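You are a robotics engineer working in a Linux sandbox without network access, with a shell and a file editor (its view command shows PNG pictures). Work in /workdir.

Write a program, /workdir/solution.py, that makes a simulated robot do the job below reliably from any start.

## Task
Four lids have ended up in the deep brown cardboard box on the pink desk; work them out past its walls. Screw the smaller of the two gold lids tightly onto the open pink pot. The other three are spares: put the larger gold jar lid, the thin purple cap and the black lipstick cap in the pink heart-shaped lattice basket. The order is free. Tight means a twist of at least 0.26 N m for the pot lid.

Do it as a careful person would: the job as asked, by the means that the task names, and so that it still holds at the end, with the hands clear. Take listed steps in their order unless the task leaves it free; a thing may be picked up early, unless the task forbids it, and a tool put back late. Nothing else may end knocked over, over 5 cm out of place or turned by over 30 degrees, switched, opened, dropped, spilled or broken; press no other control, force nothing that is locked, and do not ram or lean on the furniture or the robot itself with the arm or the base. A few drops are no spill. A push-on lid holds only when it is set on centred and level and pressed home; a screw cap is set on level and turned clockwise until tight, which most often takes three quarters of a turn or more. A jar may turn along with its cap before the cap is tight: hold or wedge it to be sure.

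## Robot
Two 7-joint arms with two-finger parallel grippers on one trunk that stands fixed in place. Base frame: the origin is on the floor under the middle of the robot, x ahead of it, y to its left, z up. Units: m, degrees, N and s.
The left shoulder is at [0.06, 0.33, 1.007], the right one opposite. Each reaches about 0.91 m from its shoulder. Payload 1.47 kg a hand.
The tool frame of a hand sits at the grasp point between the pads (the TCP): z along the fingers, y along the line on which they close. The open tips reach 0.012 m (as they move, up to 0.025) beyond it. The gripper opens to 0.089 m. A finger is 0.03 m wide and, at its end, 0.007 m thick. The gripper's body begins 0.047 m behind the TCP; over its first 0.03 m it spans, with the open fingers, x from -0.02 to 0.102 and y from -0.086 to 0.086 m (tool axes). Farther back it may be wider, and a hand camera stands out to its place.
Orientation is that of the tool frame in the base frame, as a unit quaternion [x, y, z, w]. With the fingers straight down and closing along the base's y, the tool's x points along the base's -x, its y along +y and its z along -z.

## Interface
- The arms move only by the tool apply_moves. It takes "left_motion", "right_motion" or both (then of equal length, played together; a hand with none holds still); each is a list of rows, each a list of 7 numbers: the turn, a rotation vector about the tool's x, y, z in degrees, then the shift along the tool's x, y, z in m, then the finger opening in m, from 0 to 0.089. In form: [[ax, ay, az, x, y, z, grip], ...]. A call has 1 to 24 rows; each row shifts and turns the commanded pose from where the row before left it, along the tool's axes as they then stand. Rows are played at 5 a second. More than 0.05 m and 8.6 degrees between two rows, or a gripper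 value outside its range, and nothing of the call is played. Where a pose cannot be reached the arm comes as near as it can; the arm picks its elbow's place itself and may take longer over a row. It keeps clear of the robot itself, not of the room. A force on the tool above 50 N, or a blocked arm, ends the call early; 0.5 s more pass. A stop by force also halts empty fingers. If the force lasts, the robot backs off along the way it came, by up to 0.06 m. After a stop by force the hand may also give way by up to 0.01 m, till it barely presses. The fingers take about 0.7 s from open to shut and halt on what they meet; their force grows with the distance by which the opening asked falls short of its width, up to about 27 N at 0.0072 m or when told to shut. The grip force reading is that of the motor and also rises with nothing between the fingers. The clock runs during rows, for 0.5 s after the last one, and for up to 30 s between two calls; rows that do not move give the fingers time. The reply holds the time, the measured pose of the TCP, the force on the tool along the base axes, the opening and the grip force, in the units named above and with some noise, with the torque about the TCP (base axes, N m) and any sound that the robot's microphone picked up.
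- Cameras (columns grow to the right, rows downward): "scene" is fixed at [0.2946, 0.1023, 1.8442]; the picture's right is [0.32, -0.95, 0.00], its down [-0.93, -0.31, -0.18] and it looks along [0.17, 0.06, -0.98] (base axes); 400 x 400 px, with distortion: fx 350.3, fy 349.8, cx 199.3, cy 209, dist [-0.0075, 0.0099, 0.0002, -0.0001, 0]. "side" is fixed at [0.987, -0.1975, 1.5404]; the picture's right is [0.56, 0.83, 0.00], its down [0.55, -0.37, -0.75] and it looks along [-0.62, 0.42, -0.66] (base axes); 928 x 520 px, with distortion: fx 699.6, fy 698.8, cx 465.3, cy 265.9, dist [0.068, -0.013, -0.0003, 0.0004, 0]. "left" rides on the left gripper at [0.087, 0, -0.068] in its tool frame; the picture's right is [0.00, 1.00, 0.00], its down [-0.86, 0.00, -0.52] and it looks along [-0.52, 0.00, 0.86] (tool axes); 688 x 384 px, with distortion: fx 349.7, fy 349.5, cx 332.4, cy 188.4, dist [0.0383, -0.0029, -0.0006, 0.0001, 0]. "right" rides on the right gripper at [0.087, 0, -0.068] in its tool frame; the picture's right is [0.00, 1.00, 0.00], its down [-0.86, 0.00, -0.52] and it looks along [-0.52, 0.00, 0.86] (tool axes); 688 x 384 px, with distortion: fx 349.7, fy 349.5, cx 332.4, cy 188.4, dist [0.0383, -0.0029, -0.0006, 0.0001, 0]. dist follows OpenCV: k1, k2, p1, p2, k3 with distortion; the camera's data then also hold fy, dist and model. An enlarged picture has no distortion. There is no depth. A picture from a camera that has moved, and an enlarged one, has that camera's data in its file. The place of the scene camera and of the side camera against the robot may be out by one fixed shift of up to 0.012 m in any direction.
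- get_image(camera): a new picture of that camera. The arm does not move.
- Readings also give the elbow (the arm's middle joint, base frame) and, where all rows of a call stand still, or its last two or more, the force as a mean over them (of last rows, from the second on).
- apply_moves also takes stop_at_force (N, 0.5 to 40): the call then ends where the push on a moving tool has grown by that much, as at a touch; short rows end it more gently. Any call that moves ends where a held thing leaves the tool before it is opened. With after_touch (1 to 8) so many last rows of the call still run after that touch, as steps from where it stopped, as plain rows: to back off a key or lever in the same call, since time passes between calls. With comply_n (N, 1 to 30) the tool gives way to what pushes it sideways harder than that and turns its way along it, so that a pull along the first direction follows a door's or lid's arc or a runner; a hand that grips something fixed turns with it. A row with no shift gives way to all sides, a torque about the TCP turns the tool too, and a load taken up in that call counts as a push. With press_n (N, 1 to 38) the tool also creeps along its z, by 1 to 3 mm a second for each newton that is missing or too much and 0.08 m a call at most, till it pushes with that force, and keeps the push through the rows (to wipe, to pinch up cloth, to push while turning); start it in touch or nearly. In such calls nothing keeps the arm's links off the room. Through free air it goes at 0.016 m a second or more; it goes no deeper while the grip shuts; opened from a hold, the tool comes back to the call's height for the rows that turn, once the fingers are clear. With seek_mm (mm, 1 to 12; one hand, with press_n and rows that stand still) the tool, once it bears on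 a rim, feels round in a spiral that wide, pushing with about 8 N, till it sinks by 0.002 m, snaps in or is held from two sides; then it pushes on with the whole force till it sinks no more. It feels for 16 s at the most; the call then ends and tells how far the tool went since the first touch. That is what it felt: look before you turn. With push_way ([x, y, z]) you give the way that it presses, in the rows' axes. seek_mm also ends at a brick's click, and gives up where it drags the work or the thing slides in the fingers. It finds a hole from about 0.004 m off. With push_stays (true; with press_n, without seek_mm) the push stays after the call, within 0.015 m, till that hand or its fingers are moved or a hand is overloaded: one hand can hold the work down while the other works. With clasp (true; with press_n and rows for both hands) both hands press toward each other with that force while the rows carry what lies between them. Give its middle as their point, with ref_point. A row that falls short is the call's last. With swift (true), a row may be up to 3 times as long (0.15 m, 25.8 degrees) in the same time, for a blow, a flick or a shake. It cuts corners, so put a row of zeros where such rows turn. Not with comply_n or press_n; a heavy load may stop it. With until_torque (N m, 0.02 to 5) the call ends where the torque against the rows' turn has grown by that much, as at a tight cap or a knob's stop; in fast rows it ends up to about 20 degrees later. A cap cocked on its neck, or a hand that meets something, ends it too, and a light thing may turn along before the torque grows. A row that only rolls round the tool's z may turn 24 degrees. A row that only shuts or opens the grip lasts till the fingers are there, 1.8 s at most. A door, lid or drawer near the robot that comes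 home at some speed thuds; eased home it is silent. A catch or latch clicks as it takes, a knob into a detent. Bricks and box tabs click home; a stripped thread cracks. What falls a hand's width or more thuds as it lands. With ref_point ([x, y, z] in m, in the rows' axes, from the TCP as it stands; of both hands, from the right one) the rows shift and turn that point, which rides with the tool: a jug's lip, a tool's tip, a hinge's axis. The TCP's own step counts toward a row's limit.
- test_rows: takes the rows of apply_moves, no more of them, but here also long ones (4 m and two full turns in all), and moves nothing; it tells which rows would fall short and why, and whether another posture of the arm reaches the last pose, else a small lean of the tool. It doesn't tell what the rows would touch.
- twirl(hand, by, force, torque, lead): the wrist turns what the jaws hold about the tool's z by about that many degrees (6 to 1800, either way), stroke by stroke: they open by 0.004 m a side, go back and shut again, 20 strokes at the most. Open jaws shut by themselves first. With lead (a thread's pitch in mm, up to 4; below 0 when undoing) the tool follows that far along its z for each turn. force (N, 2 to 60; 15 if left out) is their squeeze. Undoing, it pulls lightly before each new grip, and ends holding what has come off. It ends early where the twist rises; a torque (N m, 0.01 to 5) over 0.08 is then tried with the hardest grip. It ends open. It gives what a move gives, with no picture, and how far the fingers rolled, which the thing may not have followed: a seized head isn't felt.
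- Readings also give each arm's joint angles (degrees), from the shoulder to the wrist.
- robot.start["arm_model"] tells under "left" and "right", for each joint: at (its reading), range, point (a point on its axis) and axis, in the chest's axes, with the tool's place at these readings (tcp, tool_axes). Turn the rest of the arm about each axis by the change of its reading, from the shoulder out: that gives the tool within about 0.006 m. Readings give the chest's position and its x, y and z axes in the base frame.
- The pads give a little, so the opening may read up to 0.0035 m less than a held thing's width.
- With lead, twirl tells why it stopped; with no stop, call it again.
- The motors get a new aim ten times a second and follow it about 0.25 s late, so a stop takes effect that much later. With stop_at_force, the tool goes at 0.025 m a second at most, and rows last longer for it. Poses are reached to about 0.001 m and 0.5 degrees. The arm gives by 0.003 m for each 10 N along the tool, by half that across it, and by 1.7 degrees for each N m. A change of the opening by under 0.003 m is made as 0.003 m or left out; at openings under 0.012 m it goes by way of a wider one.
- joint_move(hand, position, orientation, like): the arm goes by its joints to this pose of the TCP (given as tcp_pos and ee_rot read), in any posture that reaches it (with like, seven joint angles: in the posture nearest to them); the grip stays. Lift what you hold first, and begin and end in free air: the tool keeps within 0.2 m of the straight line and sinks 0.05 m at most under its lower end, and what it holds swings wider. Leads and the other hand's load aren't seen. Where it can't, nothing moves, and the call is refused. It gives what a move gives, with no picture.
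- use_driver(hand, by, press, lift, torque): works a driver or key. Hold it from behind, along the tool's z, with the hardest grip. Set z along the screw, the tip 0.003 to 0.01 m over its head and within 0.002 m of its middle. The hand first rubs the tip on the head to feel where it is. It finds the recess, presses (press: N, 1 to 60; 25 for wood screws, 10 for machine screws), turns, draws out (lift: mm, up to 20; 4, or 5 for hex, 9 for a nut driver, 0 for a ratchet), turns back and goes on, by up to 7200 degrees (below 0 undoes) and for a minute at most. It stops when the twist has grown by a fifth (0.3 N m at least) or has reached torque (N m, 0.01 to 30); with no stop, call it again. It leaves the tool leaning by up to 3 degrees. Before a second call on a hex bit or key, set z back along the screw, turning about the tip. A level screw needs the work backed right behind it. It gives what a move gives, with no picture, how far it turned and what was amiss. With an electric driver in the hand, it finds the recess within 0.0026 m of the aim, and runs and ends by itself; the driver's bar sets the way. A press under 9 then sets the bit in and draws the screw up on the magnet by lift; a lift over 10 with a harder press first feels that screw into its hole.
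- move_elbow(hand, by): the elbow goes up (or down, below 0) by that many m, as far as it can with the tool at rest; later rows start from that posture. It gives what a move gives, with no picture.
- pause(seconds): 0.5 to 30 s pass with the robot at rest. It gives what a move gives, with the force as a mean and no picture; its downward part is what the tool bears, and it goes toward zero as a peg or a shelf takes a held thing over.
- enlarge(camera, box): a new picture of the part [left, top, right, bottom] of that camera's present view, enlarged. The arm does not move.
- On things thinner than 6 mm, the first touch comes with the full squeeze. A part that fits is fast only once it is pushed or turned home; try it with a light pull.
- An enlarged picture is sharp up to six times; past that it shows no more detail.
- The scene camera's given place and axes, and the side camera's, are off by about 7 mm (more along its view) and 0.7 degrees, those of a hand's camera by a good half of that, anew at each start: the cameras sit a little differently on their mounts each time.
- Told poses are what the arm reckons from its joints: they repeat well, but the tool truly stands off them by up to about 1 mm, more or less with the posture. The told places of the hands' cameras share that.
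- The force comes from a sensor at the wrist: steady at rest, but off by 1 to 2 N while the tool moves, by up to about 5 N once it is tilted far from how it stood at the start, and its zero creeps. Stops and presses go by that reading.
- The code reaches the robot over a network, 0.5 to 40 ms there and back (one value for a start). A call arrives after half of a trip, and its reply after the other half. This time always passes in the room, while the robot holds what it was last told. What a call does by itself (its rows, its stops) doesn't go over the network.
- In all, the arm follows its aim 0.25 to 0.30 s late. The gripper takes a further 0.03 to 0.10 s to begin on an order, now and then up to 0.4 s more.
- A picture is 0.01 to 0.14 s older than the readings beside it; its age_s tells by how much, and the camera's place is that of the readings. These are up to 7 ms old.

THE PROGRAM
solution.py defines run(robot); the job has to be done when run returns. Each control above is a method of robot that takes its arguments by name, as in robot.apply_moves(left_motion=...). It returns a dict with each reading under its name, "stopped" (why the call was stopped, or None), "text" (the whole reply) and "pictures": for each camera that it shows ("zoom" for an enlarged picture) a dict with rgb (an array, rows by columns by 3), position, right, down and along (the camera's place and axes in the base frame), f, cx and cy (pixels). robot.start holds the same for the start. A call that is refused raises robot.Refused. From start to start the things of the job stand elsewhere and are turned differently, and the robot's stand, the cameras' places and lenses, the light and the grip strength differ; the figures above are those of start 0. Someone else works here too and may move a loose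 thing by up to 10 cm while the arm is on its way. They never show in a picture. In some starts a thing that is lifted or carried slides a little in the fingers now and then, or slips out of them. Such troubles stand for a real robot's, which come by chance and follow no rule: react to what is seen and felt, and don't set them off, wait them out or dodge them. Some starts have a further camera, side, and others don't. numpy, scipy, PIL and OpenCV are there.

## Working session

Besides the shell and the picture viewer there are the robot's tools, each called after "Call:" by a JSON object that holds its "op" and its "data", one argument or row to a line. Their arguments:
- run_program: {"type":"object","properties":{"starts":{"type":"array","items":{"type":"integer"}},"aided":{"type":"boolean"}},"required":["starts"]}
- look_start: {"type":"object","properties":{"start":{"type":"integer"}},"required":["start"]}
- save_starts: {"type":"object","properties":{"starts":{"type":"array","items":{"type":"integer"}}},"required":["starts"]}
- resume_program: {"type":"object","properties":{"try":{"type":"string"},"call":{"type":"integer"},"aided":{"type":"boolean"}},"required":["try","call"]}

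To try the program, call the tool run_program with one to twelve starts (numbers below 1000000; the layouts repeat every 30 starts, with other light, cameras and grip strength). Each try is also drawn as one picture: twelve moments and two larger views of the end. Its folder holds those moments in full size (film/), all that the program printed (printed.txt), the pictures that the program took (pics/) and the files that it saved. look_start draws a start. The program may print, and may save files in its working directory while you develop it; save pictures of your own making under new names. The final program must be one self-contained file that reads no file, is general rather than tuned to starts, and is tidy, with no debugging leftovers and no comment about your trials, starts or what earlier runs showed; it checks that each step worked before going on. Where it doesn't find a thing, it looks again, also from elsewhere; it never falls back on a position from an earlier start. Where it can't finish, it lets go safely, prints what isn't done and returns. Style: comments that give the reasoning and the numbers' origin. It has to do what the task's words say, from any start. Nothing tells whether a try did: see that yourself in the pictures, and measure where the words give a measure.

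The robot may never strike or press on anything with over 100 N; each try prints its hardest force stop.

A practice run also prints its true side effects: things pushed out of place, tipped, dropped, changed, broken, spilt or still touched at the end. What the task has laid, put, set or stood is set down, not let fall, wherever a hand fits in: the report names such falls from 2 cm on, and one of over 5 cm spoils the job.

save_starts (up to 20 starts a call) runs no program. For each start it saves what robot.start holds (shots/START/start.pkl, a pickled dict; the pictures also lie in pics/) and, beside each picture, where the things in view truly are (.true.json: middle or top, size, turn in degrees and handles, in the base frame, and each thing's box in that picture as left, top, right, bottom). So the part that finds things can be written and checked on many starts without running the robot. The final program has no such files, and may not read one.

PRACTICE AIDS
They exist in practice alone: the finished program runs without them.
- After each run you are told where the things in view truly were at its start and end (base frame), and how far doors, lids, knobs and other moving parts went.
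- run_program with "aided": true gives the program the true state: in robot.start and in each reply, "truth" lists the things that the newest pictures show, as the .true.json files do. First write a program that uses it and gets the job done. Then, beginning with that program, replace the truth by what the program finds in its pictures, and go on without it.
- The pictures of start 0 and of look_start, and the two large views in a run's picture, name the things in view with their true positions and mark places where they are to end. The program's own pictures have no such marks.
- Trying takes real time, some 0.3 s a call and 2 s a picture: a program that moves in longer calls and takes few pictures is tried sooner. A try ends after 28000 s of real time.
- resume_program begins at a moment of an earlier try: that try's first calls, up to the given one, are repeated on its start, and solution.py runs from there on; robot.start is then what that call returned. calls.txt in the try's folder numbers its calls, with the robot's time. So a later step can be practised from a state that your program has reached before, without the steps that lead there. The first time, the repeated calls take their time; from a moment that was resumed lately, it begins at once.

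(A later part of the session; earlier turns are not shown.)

```bash
cd /workdir; mkdir -p dev; cat > dev/summ.py <<'E'
import json,glob,pickle,os
for s in range(30):
    if not os.path.exists(f'shots/{s}'): continue
    T={}
    for f in glob.glob(f'shots/{s}/pics/*.true.json'):
        for t in json.load(open(f))['things']:
            if t['name']!='finger ring': T[t['name']]=t
    d=pickle.load(open(f'shots/{s}/start.pkl','rb'))
    print('==',s,list(d['pictures']),d['left_tcp_pos'],d['right_tcp_pos'],d['pictures']['scene']['position'])
    for n,t in sorted(T.items()):
        print('   ',n,t.get('centre',t.get('top')),t['size'],t['yaw'],t.get('tilt'),t.get('foot_top_z'))
E
python3 dev/summ.py
```

```text
== 0 ['scene', 'right', 'left', 'side'] [0.3345, 0.2034, 1.1174] [0.3633, -0.1454, 1.1757] [0.2946 0.1023 1.8442]
    gold hair clip [0.395, 0.232, 0.78] [0.084, 0.02, 0.011] -2.0 0 [0.775, 0.786]
    jar lid [0.595, 0.07, 0.786] [0.082, 0.082, 0.014] -90.0 0 [0.779, 0.793]
    lattice basket [0.663, 0.387, 0.779] [0.136, 0.08] -90.0 None None
    lipstick cap [0.535, 0.02, 0.8] [0.022, 0.022, 0.042] -90.0 0 [0.779, 0.821]
    marker cap [0.525, 0.08, 0.808] [0.016, 0.016, 0.059] -90.0 0 [0.779, 0.838]
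    ring tray [0.496, 0.329, 0.791] [0.2, 0.105, 0.032] -87.0 0 [0.775, 0.807]
    rose balm pot [0.397, -0.086, 0.797] [0.06, 0.06, 0.044] 96.0 0 [0.775, 0.819]
== 1 ['scene', 'right', 'left', 'side'] [0.3372, 0.1984, 1.184] [0.3729, -0.1194, 1.1412] [0.6866 0.0187 1.7941]
    gold hair clip [0.445, 0.182, 0.78] [0.084, 0.02, 0.011] -2.0 0 [0.775, 0.786]
    jar lid [0.645, 0.02, 0.786] [0.082, 0.082, 0.014] -90.0 0 [0.779, 0.793]
    lattice basket [0.713, 0.337, 0.779] [0.136, 0.08] -90.0 None None
    lipstick cap [0.585, -0.03, 0.8] [0.022, 0.022, 0.042] -90.0 0 [0.779, 0.821]
    marker cap [0.575, 0.03, 0.808] [0.016, 0.016, 0.059] -90.0 0 [0.779, 0.838]
    open mailing box [0.62, -0.03, 0.82] [0.24, 0.18, 0.09] -90.0 0 [0.775, 0.865]
    pot lid [0.65, -0.09, 0.786] [0.061, 0.061, 0.014] -90.0 0 [0.779, 0.793]
    rose balm pot [0.441, -0.032, 0.797] [0.06, 0.06, 0.044] 54.0 0 [0.775, 0.819]
== 2 ['scene', 'right', 'left', 'side'] [0.3475, 0.1815, 1.1597] [0.3684, -0.1325, 1.1235] [0.7192 0.1895 1.7887]
    gold hair clip [0.395, 0.182, 0.78] [0.084, 0.02, 0.011] -2.0 0 [0.775, 0.786]
    jar lid [0.595, 0.02, 0.786] [0.082, 0.082, 0.014] -90.0 0 [0.779, 0.793]
    lattice basket [0.663, 0.337, 0.779] [0.136, 0.08] -90.0 None None
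    lipstick cap [0.535, -0.03, 0.8] [0.022, 0.022, 0.042] -90.0 0 [0.779, 0.821]
    marker cap [0.525, 0.03, 0.808] [0.016, 0.016, 0.059] -90.0 0 [0.779, 0.838]
    open mailing box [0.57, -0.03, 0.82] [0.24, 0.18, 0.09] -90.0 0 [0.775, 0.865]
    pot lid [0.6, -0.09, 0.786] [0.061, 0.061, 0.014] -90.0 0 [0.779, 0.793]
    rose balm pot [0.407, -0.121, 0.797] [0.06, 0.06, 0.044] -46.0 0 [0.775, 0.819]
== 3 ['scene', 'right', 'left', 'side'] [0.3816, 0.261, 1.1314] [0.3869, -0.0613, 1.168] [0.4475 0.2031 1.8195]
    gold hair clip [0.345, 0.232, 0.78] [0.084, 0.02, 0.011] -2.0 0 [0.775, 0.786]
    jar lid [0.545, 0.07, 0.786] [0.082, 0.082, 0.014] -90.0 0 [0.779, 0.793]
    lattice basket [0.613, 0.387, 0.779] [0.136, 0.08] -90.0 None None
    lipstick cap [0.485, 0.02, 0.8] [0.022, 0.022, 0.042] -90.0 0 [0.779, 0.821]
    marker cap [0.475, 0.08, 0.808] [0.016, 0.016, 0.059] -90.0 0 [0.779, 0.838]
    ring tray [0.446, 0.329, 0.791] [0.2, 0.105, 0.032] -87.0 0 [0.775, 0.807]
    rose balm pot [0.367, 0.03, 0.797] [0.06, 0.06, 0.044] -108.0 0 [0.775, 0.819]
== 4 ['scene', 'right', 'left', 'side'] [0.347, 0.1821, 1.1472] [0.3722, -0.121, 1.1247] [0.7118 0.2542 1.7724]
    gold hair clip [0.345, 0.232, 0.78] [0.084, 0.02, 0.011] -2.0 0 [0.775, 0.786]
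    jar lid [0.545, 0.07, 0.786] [0.082, 0.082, 0.014] -90.0 0 [0.779, 0.793]
    lattice basket [0.613, 0.387, 0.779] [0.136, 0.08] -90.0 None None
    lipstick cap [0.485, 0.02, 0.8] [0.022, 0.022, 0.042] -90.0 0 [0.779, 0.821]
    marker cap [0.475, 0.08, 0.808] [0.016, 0.016, 0.059] -90.0 0 [0.779, 0.838]
    open mailing box [0.52, 0.02, 0.82] [0.24, 0.18, 0.09] -90.0 0 [0.775, 0.865]
    pot lid [0.55, -0.04, 0.786] [0.061, 0.061, 0.014] -90.0 0 [0.779, 0.793]
    ring tray [0.446, 0.329, 0.791] [0.2, 0.105, 0.032] -87.0 0 [0.775, 0.807]
    rose balm pot [0.363, 0.025, 0.797] [0.06, 0.06, 0.044] -162.0 0 [0.775, 0.819]
== 5 ['scene', 'right', 'left', 'side'] [0.3443, 0.1866, 1.1983] [0.3746, -0.1155, 1.1692] [0.6945 0.3398 1.7536]
    gold hair clip [0.445, 0.132, 0.78] [0.084, 0.02, 0.011] -2.0 0 [0.775, 0.786]
    jar lid [0.645, -0.03, 0.786] [0.082, 0.082, 0.014] -90.0 0 [0.779, 0.793]
    lattice basket [0.713, 0.287, 0.779] [0.136, 0.08] -90.0 None None
    lipstick cap [0.585, -0.08, 0.8] [0.022, 0.022, 0.042] -90.0 0 [0.779, 0.821]
    marker cap [0.575, -0.02, 0.808] [0.016, 0.016, 0.059] -90.0 0 [0.779, 0.838]
    open mailing box [0.62, -0.08, 0.82] [0.24, 0.18, 0.09] -90.0 0 [0.775, 0.865]
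    rose balm pot [0.466, 0.038, 0.797] [0.06, 0.06, 0.044] -59.0 0 [0.775, 0.819]
== 6 ['scene', 'right', 'left', 'side'] [0.355, 0.1645, 1.1722] [0.4337, -0.3297, 1.0956] [0.6123 0.2114 1.8425]
    gold hair clip [0.395, 0.132, 0.78] [0.084, 0.02, 0.011] -2.0 0 [0.775, 0.786]
    jar lid [0.595, -0.03, 0.786] [0.082, 0.082, 0.014] -90.0 0 [0.779, 0.793]
    lattice basket [0.663, 0.287, 0.779] [0.136, 0.08] -90.0 None None
    lipstick cap [0.535, -0.08, 0.8] [0.022, 0.022, 0.042] -90.0 0 [0.779, 0.821]
    marker cap [0.525, -0.02, 0.808] [0.016, 0.016, 0.059] -90.0 0 [0.779, 0.838]
    open mailing box [0.57, -0.08, 0.82] [0.24, 0.18, 0.09] -90.0 0 [0.775, 0.865]
    pot lid [0.6, -0.14, 0.786] [0.061, 0.061, 0.014] -90.0 0 [0.779, 0.793]
    rose balm pot [0.413, -0.103, 0.797] [0.06, 0.06, 0.044] -87.0 0 [0.775, 0.819]
== 7 ['scene', 'right', 'left', 'side'] [0.3078, 0.2431, 1.1953] [0.3791, -0.0983, 1.1118] [ 0.5736 -0.0183  1.7999]
    gold hair clip [0.395, 0.232, 0.78] [0.084, 0.02, 0.011] -2.0 0 [0.775, 0.786]
    jar lid [0.595, 0.07, 0.786] [0.082, 0.082, 0.014] -90.0 0 [0.779, 0.793]
    lattice basket [0.663, 0.387, 0.779] [0.136, 0.08] -90.0 None None
    lipstick cap [0.535, 0.02, 0.8] [0.022, 0.022, 0.042] -90.0 0 [0.779, 0.821]
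    marker cap [0.525, 0.08, 0.808] [0.016, 0.016, 0.059] -90.0 0 [0.779, 0.838]
    open mailing box [0.57, 0.02, 0.82] [0.24, 0.18, 0.09] -90.0 0 [0.775, 0.865]
    pot lid [0.6, -0.04, 0.786] [0.061, 0.061, 0.014] -90.0 0 [0.779, 0.793]
    rose balm pot [0.41, 0.152, 0.797] [0.06, 0.06, 0.044] -96.0 0 [0.775, 0.819]
== 8 ['scene', 'right', 'left', 'side'] [0.3612, 0.1519, 1.1254] [0.3437, -0.1882, 1.1733] [0.5519 0.2107 1.8238]
    gold hair clip [0.445, 0.132, 0.78] [0.084, 0.02, 0.011] -2.0 0 [0.775, 0.786]
    jar lid [0.645, -0.03, 0.786] [0.082, 0.082, 0.014] -90.0 0 [0.779, 0.793]
    lattice basket [0.713, 0.287, 0.779] [0.136, 0.08] -90.0 None None
    lipstick cap [0.585, -0.08, 0.8] [0.022, 0.022, 0.042] -90.0 0 [0.779, 0.821]
    marker cap [0.575, -0.02, 0.808] [0.016, 0.016, 0.059] -90.0 0 [0.779, 0.838]
    ring tray [0.546, 0.229, 0.791] [0.2, 0.105, 0.032] -87.0 0 [0.775, 0.807]
    rose balm pot [0.445, -0.074, 0.797] [0.06, 0.06, 0.044] -56.0 0 [0.775, 0.819]
== 9 ['scene', 'right', 'left', 'side'] [0.353, 0.1697, 1.1177] [0.3822, -0.0828, 1.1632] [0.6354 0.3636 1.7701]
    gold hair clip [0.345, 0.232, 0.78] [0.084, 0.02, 0.011] -2.0 0 [0.775, 0.786]
    jar lid [0.545, 0.07, 0.786] [0.082, 0.082, 0.014] -90.0 0 [0.779, 0.793]
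    lattice basket [0.613, 0.387, 0.779] [0.136, 0.08] -90.0 None None
    lipstick cap [0.485, 0.02, 0.8] [0.022, 0.022, 0.042] -90.0 0 [0.779, 0.821]
    marker cap [0.475, 0.08, 0.808] [0.016, 0.016, 0.059] -90.0 0 [0.779, 0.838]
    ring tray [0.446, 0.329, 0.791] [0.2, 0.105, 0.032] -87.0 0 [0.775, 0.807]
    rose balm pot [0.376, -0.036, 0.797] [0.06, 0.06, 0.044] 148.0 0 [0.775, 0.819]
== 10 ['scene', 'right', 'left', 'side'] [0.3177, 0.0419, 1.1598] [0.3307, -0.2095, 1.2033] [0.5539 0.3059 1.7621]
    gold hair clip [0.545, 0.032, 0.78] [0.084, 0.02, 0.011] -2.0 0 [0.775, 0.786]
    jar lid [0.745, -0.13, 0.786] [0.082, 0.082, 0.014] -90.0 0 [0.779, 0.793]
    lattice basket [0.813, 0.187, 0.779] [0.136, 0.08] -90.0 None None
    lipstick cap [0.685, -0.18, 0.8] [0.022, 0.022, 0.042] -90.0 0 [0.779, 0.821]
    marker cap [0.675, -0.12, 0.808] [0.016, 0.016, 0.059] -90.0 0 [0.779, 0.838]
    rose balm pot [0.552, -0.189, 0.797] [0.06, 0.06, 0.044] 122.0 0 [0.775, 0.819]
== 11 ['scene', 'right', 'left', 'side'] [0.3463, 0.1828, 1.1211] [0.3759, -0.1099, 1.1294] [0.6593 0.2175 1.7927]
    gold hair clip [0.345, 0.232, 0.78] [0.084, 0.02, 0.011] -2.0 0 [0.775, 0.786]
    jar lid [0.545, 0.07, 0.786] [0.082, 0.082, 0.014] -90.0 0 [0.779, 0.793]
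    lattice basket [0.613, 0.387, 0.779] [0.136, 0.08] -90.0 None None
    lipstick cap [0.485, 0.02, 0.8] [0.022, 0.022, 0.042] -90.0 0 [0.779, 0.821]
    marker cap [0.475, 0.08, 0.808] [0.016, 0.016, 0.059] -90.0 0 [0.779, 0.838]
    open mailing box [0.52, 0.02, 0.82] [0.24, 0.18, 0.09] -90.0 0 [0.775, 0.865]
    ring tray [0.446, 0.329, 0.791] [0.2, 0.105, 0.032] -87.0 0 [0.775, 0.807]
    rose balm pot [0.35, 0.038, 0.797] [0.06, 0.06, 0.044] 158.0 0 [0.775, 0.819]
== 12 ['scene', 'right', 'left', 'side'] [0.352, 0.1711, 1.167] [0.3826, -0.0829, 1.1931] [0.3548 0.1561 1.8224]
    gold hair clip [0.395, 0.232, 0.78] [0.084, 0.02, 0.011] -2.0 0 [0.775, 0.786]
    jar lid [0.595, 0.07, 0.786] [0.082, 0.082, 0.014] -90.0 0 [0.779, 0.793]
    lattice basket [0.663, 0.387, 0.779] [0.136, 0.08] -90.0 None None
    lipstick cap [0.535, 0.02, 0.8] [0.022, 0.022, 0.042] -90.0 0 [0.779, 0.821]
    marker cap [0.525, 0.08, 0.808] [0.016, 0.016, 0.059] -90.0 0 [0.779, 0.838]
    ring tray [0.496, 0.329, 0.791] [0.2, 0.105, 0.032] -87.0 0 [0.775, 0.807]
    rose balm pot [0.426, -0.037, 0.797] [0.06, 0.06, 0.044] 2.0 0 [0.775, 0.819]
== 13 ['scene', 'right', 'left', 'side'] [0.3889, 0.2513, 1.1105] [0.3849, -0.0713, 1.1528] [0.6896 0.0778 1.7704]
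    gold hair clip [0.395, 0.182, 0.78] [0.084, 0.02, 0.011] -2.0 0 [0.775, 0.786]
    jar lid [0.595, 0.02, 0.786] [0.082, 0.082, 0.014] -90.0 0 [0.779, 0.793]
    lattice basket [0.663, 0.337, 0.779] [0.136, 0.08] -90.0 None None
    lipstick cap [0.535, -0.03, 0.8] [0.022, 0.022, 0.042] -90.0 0 [0.779, 0.821]
    marker cap [0.525, 0.03, 0.808] [0.016, 0.016, 0.059] -90.0 0 [0.779, 0.838]
    ring tray [0.496, 0.279, 0.791] [0.2, 0.105, 0.032] -87.0 0 [0.775, 0.807]
    rose balm pot [0.42, 0.105, 0.797] [0.06, 0.06, 0.044] -72.0 0 [0.775, 0.819]
== 14 ['scene', 'right', 'left', 'side'] [0.3407, 0.193, 1.1144] [0.379, -0.0973, 1.1119] [ 0.3498 -0.0543  1.7871]
    gold hair clip [0.445, 0.232, 0.78] [0.084, 0.02, 0.011] -2.0 0 [0.775, 0.786]
    jar lid [0.645, 0.07, 0.786] [0.082, 0.082, 0.014] -90.0 0 [0.779, 0.793]
    lattice basket [0.713, 0.387, 0.779] [0.136, 0.08] -90.0 None None
    lipstick cap [0.585, 0.02, 0.8] [0.022, 0.022, 0.042] -90.0 0 [0.779, 0.821]
    marker cap [0.575, 0.08, 0.808] [0.016, 0.016, 0.059] -90.0 0 [0.779, 0.838]
    open mailing box [0.62, 0.02, 0.82] [0.24, 0.18, 0.09] -90.0 0 [0.775, 0.865]
    ring tray [0.546, 0.329, 0.791] [0.2, 0.105, 0.032] -87.0 0 [0.775, 0.807]
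    rose balm pot [0.473, 0.029, 0.797] [0.06, 0.06, 0.044] 26.0 0 [0.775, 0.819]
== 15 ['scene', 'right', 'left', 'side'] [0.3845, 0.2582, 1.1218] [0.3736, -0.1173, 1.2147] [0.6151 0.2784 1.795 ]
    gold hair clip [0.395, 0.182, 0.78] [0.084, 0.02, 0.011] -2.0 0 [0.775, 0.786]
    jar lid [0.595, 0.02, 0.786] [0.082, 0.082, 0.014] -90.0 0 [0.779, 0.793]
    lattice basket [0.663, 0.337, 0.779] [0.136, 0.08] -90.0 None None
    lipstick cap [0.535, -0.03, 0.8] [0.022, 0.022, 0.042] -90.0 0 [0.779, 0.821]
    marker cap [0.525, 0.03, 0.808] [0.016, 0.016, 0.059] -90.0 0 [0.779, 0.838]
    rose balm pot [0.404, 0.113, 0.797] [0.06, 0.06, 0.044] 123.0 0 [0.775, 0.819]
== 16 ['scene', 'right', 'left', 'side'] [0.3395, 0.1948, 1.1916] [0.3836, -0.0797, 1.1569] [0.5884 0.2803 1.8109]
    gold hair clip [0.395, 0.232, 0.78] [0.084, 0.02, 0.011] -2.0 0 [0.775, 0.786]
    jar lid [0.595, 0.07, 0.786] [0.082, 0.082, 0.014] -90.0 0 [0.779, 0.793]
    lattice basket [0.663, 0.387, 0.779] [0.136, 0.08] -90.0 None None
    lipstick cap [0.535, 0.02, 0.8] [0.022, 0.022, 0.042] -90.0 0 [0.779, 0.821]
    marker cap [0.525, 0.08, 0.808] [0.016, 0.016, 0.059] -90.0 0 [0.779, 0.838]
    open mailing box [0.57, 0.02, 0.82] [0.24, 0.18, 0.09] -90.0 0 [0.775, 0.865]
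    pot lid [0.6, -0.04, 0.786] [0.061, 0.061, 0.014] -90.0 0 [0.779, 0.793]
    rose balm pot [0.413, -0.048, 0.797] [0.06, 0.06, 0.044] 13.0 0 [0.775, 0.819]
== 17 ['scene', 'right', 'left', 'side'] [0.3449, 0.1853, 1.1666] [0.3763, -0.1086, 1.1655] [0.5896 0.2107 1.8133]
    gold hair clip [0.445, 0.182, 0.78] [0.084, 0.02, 0.011] -2.0 0 [0.775, 0.786]
    jar lid [0.645, 0.02, 0.786] [0.082, 0.082, 0.014] -90.0 0 [0.779, 0.793]
    lattice basket [0.713, 0.337, 0.779] [0.136, 0.08] -90.0 None None
    lipstick cap [0.585, -0.03, 0.8] [0.022, 0.022, 0.042] -90.0 0 [0.779, 0.821]
    marker cap [0.575, 0.03, 0.808] [0.016, 0.016, 0.059] -90.0 0 [0.779, 0.838]
    ring tray [0.546, 0.279, 0.791] [0.2, 0.105, 0.032] -87.0 0 [0.775, 0.807]
    rose balm pot [0.464, 0.079, 0.797] [0.06, 0.06, 0.044] -76.0 0 [0.775, 0.819]
== 18 ['scene', 'right', 'left', 'side'] [0.3723, 0.1234, 1.1372] [0.3597, -0.1554, 1.1363] [ 0.4486 -0.1415  1.7884]
    gold hair clip [0.445, 0.132, 0.78] [0.084, 0.02, 0.011] -2.0 0 [0.775, 0.786]
    jar lid [0.645, -0.03, 0.786] [0.082, 0.082, 0.014] -90.0 0 [0.779, 0.793]
    lattice basket [0.713, 0.287, 0.779] [0.136, 0.08] -90.0 None None
    lipstick cap [0.585, -0.08, 0.8] [0.022, 0.022, 0.042] -90.0 0 [0.779, 0.821]
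    marker cap [0.575, -0.02, 0.808] [0.016, 0.016, 0.059] -90.0 0 [0.779, 0.838]
    ring tray [0.546, 0.229, 0.791] [0.2, 0.105, 0.032] -87.0 0 [0.775, 0.807]
    rose balm pot [0.45, -0.039, 0.797] [0.06, 0.06, 0.044] -37.0 0 [0.775, 0.819]
== 19 ['scene', 'right', 'left', 'side'] [0.3274, 0.215, 1.1717] [0.3745, -0.1142, 1.1466] [0.6501 0.2585 1.8224]
    gold hair clip [0.445, 0.232, 0.78] [0.084, 0.02, 0.011] -2.0 0 [0.775, 0.786]
    jar lid [0.645, 0.07, 0.786] [0.082, 0.082, 0.014] -90.0 0 [0.779, 0.793]
    lattice basket [0.713, 0.387, 0.779] [0.136, 0.08] -90.0 None None
    lipstick cap [0.585, 0.02, 0.8] [0.022, 0.022, 0.042] -90.0 0 [0.779, 0.821]
    marker cap [0.575, 0.08, 0.808] [0.016, 0.016, 0.059] -90.0 0 [0.779, 0.838]
    open mailing box [0.62, 0.02, 0.82] [0.24, 0.18, 0.09] -90.0 0 [0.775, 0.865]
    rose balm pot [0.443, 0.133, 0.797] [0.06, 0.06, 0.044] 143.0 0 [0.775, 0.819]
== 20 ['scene', 'right', 'left', 'side'] [0.326, 0.2177, 1.1837] [0.3699, -0.129, 1.1355] [0.5842 0.4032 1.785 ]
    gold hair clip [0.345, 0.232, 0.78] [0.084, 0.02, 0.011] -2.0 0 [0.775, 0.786]
    jar lid [0.545, 0.07, 0.786] [0.082, 0.082, 0.014] -90.0 0 [0.779, 0.793]
    lattice basket [0.613, 0.387, 0.779] [0.136, 0.08] -90.0 None None
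    lipstick cap [0.485, 0.02, 0.8] [0.022, 0.022, 0.042] -90.0 0 [0.779, 0.821]
    marker cap [0.475, 0.08, 0.808] [0.016, 0.016, 0.059] -90.0 0 [0.779, 0.838]
    open mailing box [0.52, 0.02, 0.82] [0.24, 0.18, 0.09] -90.0 0 [0.775, 0.865]
    pot lid [0.55, -0.04, 0.786] [0.061, 0.061, 0.014] -90.0 0 [0.779, 0.793]
    rose balm pot [0.374, 0.013, 0.797] [0.06, 0.06, 0.044] 173.0 0 [0.775, 0.819]
== 21 ['scene', 'right', 'left', 'side'] [0.368, 0.1333, 1.1559] [0.3598, -0.1559, 1.21] [0.5815 0.2265 1.8298]
    gold hair clip [0.395, 0.182, 0.78] [0.084, 0.02, 0.011] -2.0 0 [0.775, 0.786]
    jar lid [0.595, 0.02, 0.786] [0.082, 0.082, 0.014] -90.0 0 [0.779, 0.793]
    lattice basket [0.663, 0.337, 0.779] [0.136, 0.08] -90.0 None None
    lipstick cap [0.535, -0.03, 0.8] [0.022, 0.022, 0.042] -90.0 0 [0.779, 0.821]
    marker cap [0.525, 0.03, 0.808] [0.016, 0.016, 0.059] -90.0 0 [0.779, 0.838]
    ring tray [0.496, 0.279, 0.791] [0.2, 0.105, 0.032] -87.0 0 [0.775, 0.807]
    rose balm pot [0.391, -0.141, 0.797] [0.06, 0.06, 0.044] -67.0 0 [0.775, 0.819]
== 22 ['scene', 'right', 'left', 'side'] [0.3833, 0.0796, 1.1193] [0.4335, -0.3306, 1.1193] [ 0.4916 -0.2279  1.8495]
    gold hair clip [0.395, 0.132, 0.78] [0.084, 0.02, 0.011] -2.0 0 [0.775, 0.786]
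    jar lid [0.595, -0.03, 0.786] [0.082, 0.082, 0.014] -90.0 0 [0.779, 0.793]
    lattice basket [0.663, 0.287, 0.779] [0.136, 0.08] -90.0 None None
    lipstick cap [0.535, -0.08, 0.8] [0.022, 0.022, 0.042] -90.0 0 [0.779, 0.821]
    marker cap [0.525, -0.02, 0.808] [0.016, 0.016, 0.059] -90.0 0 [0.779, 0.838]
    ring tray [0.496, 0.229, 0.791] [0.2, 0.105, 0.032] -87.0 0 [0.775, 0.807]
    rose balm pot [0.407, -0.239, 0.797] [0.06, 0.06, 0.044] 55.0 0 [0.775, 0.819]
== 23 ['scene', 'right', 'left', 'side'] [0.3366, 0.1992, 1.2091] [0.3861, -0.0629, 1.1853] [0.6967 0.1641 1.7949]
    gold hair clip [0.445, 0.232, 0.78] [0.084, 0.02, 0.011] -2.0 0 [0.775, 0.786]
    jar lid [0.645, 0.07, 0.786] [0.082, 0.082, 0.014] -90.0 0 [0.779, 0.793]
    lattice basket [0.713, 0.387, 0.779] [0.136, 0.08] -90.0 None None
    lipstick cap [0.585, 0.02, 0.8] [0.022, 0.022, 0.042] -90.0 0 [0.779, 0.821]
    marker cap [0.575, 0.08, 0.808] [0.016, 0.016, 0.059] -90.0 0 [0.779, 0.838]
    rose balm pot [0.462, 0.146, 0.797] [0.06, 0.06, 0.044] 15.0 0 [0.775, 0.819]
== 24 ['scene', 'right', 'left', 'side'] [0.3404, 0.1929, 1.1254] [0.3785, -0.0998, 1.187] [ 0.6257 -0.0019  1.7806]
    gold hair clip [0.395, 0.182, 0.78] [0.084, 0.02, 0.011] -2.0 0 [0.775, 0.786]
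    jar lid [0.595, 0.02, 0.786] [0.082, 0.082, 0.014] -90.0 0 [0.779, 0.793]
    lattice basket [0.663, 0.337, 0.779] [0.136, 0.08] -90.0 None None
    lipstick cap [0.535, -0.03, 0.8] [0.022, 0.022, 0.042] -90.0 0 [0.779, 0.821]
    marker cap [0.525, 0.03, 0.808] [0.016, 0.016, 0.059] -90.0 0 [0.779, 0.838]
    ring tray [0.496, 0.279, 0.791] [0.2, 0.105, 0.032] -87.0 0 [0.775, 0.807]
    rose balm pot [0.423, -0.016, 0.797] [0.06, 0.06, 0.044] 92.0 0 [0.775, 0.819]
== 25 ['scene', 'right', 'left', 'side'] [0.354, 0.1677, 1.1363] [0.3682, -0.1308, 1.2157] [0.579  0.2882 1.8014]
    gold hair clip [0.395, 0.182, 0.78] [0.084, 0.02, 0.011] -2.0 0 [0.775, 0.786]
    jar lid [0.595, 0.02, 0.786] [0.082, 0.082, 0.014] -90.0 0 [0.779, 0.793]
    lattice basket [0.663, 0.337, 0.779] [0.136, 0.08] -90.0 None None
    lipstick cap [0.535, -0.03, 0.8] [0.022, 0.022, 0.042] -90.0 0 [0.779, 0.821]
    marker cap [0.525, 0.03, 0.808] [0.016, 0.016, 0.059] -90.0 0 [0.779, 0.838]
    ring tray [0.496, 0.279, 0.791] [0.2, 0.105, 0.032] -87.0 0 [0.775, 0.807]
    rose balm pot [0.426, -0.045, 0.797] [0.06, 0.06, 0.044] -7.0 0 [0.775, 0.819]
== 26 ['scene', 'right', 'left', 'side'] [0.406, 0.2221, 1.1444] [0.363, -0.147, 1.1694] [0.6053 0.4216 1.7767]
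    gold hair clip [0.445, 0.182, 0.78] [0.084, 0.02, 0.011] -2.0 0 [0.775, 0.786]
    jar lid [0.645, 0.02, 0.786] [0.082, 0.082, 0.014] -90.0 0 [0.779, 0.793]
    lattice basket [0.713, 0.337, 0.779] [0.136, 0.08] -90.0 None None
    lipstick cap [0.585, -0.03, 0.8] [0.022, 0.022, 0.042] -90.0 0 [0.779, 0.821]
    marker cap [0.575, 0.03, 0.808] [0.016, 0.016, 0.059] -90.0 0 [0.779, 0.838]
    rose balm pot [0.443, -0.088, 0.797] [0.06, 0.06, 0.044] -110.0 0 [0.775, 0.819]
== 27 ['scene', 'right', 'left', 'side'] [0.3473, 0.1807, 1.1701] [0.3704, -0.1268, 1.1253] [0.7113 0.3911 1.7813]
    gold hair clip [0.445, 0.232, 0.78] [0.084, 0.02, 0.011] -2.0 0 [0.775, 0.786]
    jar lid [0.645, 0.07, 0.786] [0.082, 0.082, 0.014] -90.0 0 [0.779, 0.793]
    lattice basket [0.713, 0.387, 0.779] [0.136, 0.08] -90.0 None None
    lipstick cap [0.585, 0.02, 0.8] [0.022, 0.022, 0.042] -90.0 0 [0.779, 0.821]
    marker cap [0.575, 0.08, 0.808] [0.016, 0.016, 0.059] -90.0 0 [0.779, 0.838]
    open mailing box [0.62, 0.02, 0.82] [0.24, 0.18, 0.09] -90.0 0 [0.775, 0.865]
    pot lid [0.65, -0.04, 0.786] [0.061, 0.061, 0.014] -90.0 0 [0.779, 0.793]
    rose balm pot [0.473, -0.037, 0.797] [0.06, 0.06, 0.044] 81.0 0 [0.775, 0.819]
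== 28 ['scene', 'right', 'left', 'side'] [0.3723, 0.1227, 1.1515] [0.3532, -0.1698, 1.208] [ 0.514  -0.1123  1.8022]
    gold hair clip [0.445, 0.132, 0.78] [0.084, 0.02, 0.011] -2.0 0 [0.775, 0.786]
    jar lid [0.645, -0.03, 0.786] [0.082, 0.082, 0.014] -90.0 0 [0.779, 0.793]
    lattice basket [0.713, 0.287, 0.779] [0.136, 0.08] -90.0 None None
    lipstick cap [0.585, -0.08, 0.8] [0.022, 0.022, 0.042] -90.0 0 [0.779, 0.821]
    marker cap [0.575, -0.02, 0.808] [0.016, 0.016, 0.059] -90.0 0 [0.779, 0.838]
    ring tray [0.546, 0.229, 0.791] [0.2, 0.105, 0.032] -87.0 0 [0.775, 0.807]
    rose balm pot [0.454, -0.12, 0.797] [0.06, 0.06, 0.044] 55.0 0 [0.775, 0.819]
== 29 ['scene', 'right', 'left', 'side'] [0.3853, 0.3262, 1.1301] [0.3901, -0.0343, 1.1808] [0.5971 0.0687 1.7762]
    jar lid [0.545, 0.07, 0.786] [0.082, 0.082, 0.014] -90.0 0 [0.779, 0.793]
    lattice basket [0.613, 0.387, 0.779] [0.136, 0.08] -90.0 None None
    lipstick cap [0.485, 0.02, 0.8] [0.022, 0.022, 0.042] -90.0 0 [0.779, 0.821]
    marker cap [0.475, 0.08, 0.808] [0.016, 0.016, 0.059] -90.0 0 [0.779, 0.838]
    ring tray [0.446, 0.329, 0.791] [0.2, 0.105, 0.032] -87.0 0 [0.775, 0.807]
    rose balm pot [0.354, 0.15, 0.797] [0.06, 0.06, 0.044] 154.0 0 [0.775, 0.819]
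```

```bash
cd /workdir; cat > dev/mont.py <<'E'
import sys,pickle,numpy as np,cv2
def mont(ims,cols):
    h=max(i.shape[0] for i in ims);w=max(i.shape[1] for i in ims)
    rows=(len(ims)+cols-1)//cols
    M=np.zeros((rows*h,cols*w,3),np.uint8)
    for k,i in enumerate(ims):
        M[k//cols*h:k//cols*h+i.shape[0],k%cols*w:k%cols*w+i.shape[1]]=i
    return M
if __name__=='__main__':
    cam=sys.argv[1];cols=int(sys.argv[2]);ims=[]
    for s in sys.argv[3:]:
        d=pickle.load(open(f'shots/{s}/start.pkl','rb'))
        im=d['pictures'][cam]['rgb'][:,:,::-1].copy()
        cv2.putText(im,s,(5,20),0,0.7,(0,255,0),2);ims.append(im)
    cv2.imwrite(f'dev/m_{cam}.png',mont(ims,cols))
E
python3 dev/mont.py scene 4 0 1 2 3 4 5 6 7 10 14 22 29; python3 dev/mont.py side 2 1 2 4 5; python3 dev/mont.py right 2 1 2 4 5 10 13;python3 dev/mont.py left 2 1 2 4 5 10 29
```

```text
(no output)
```

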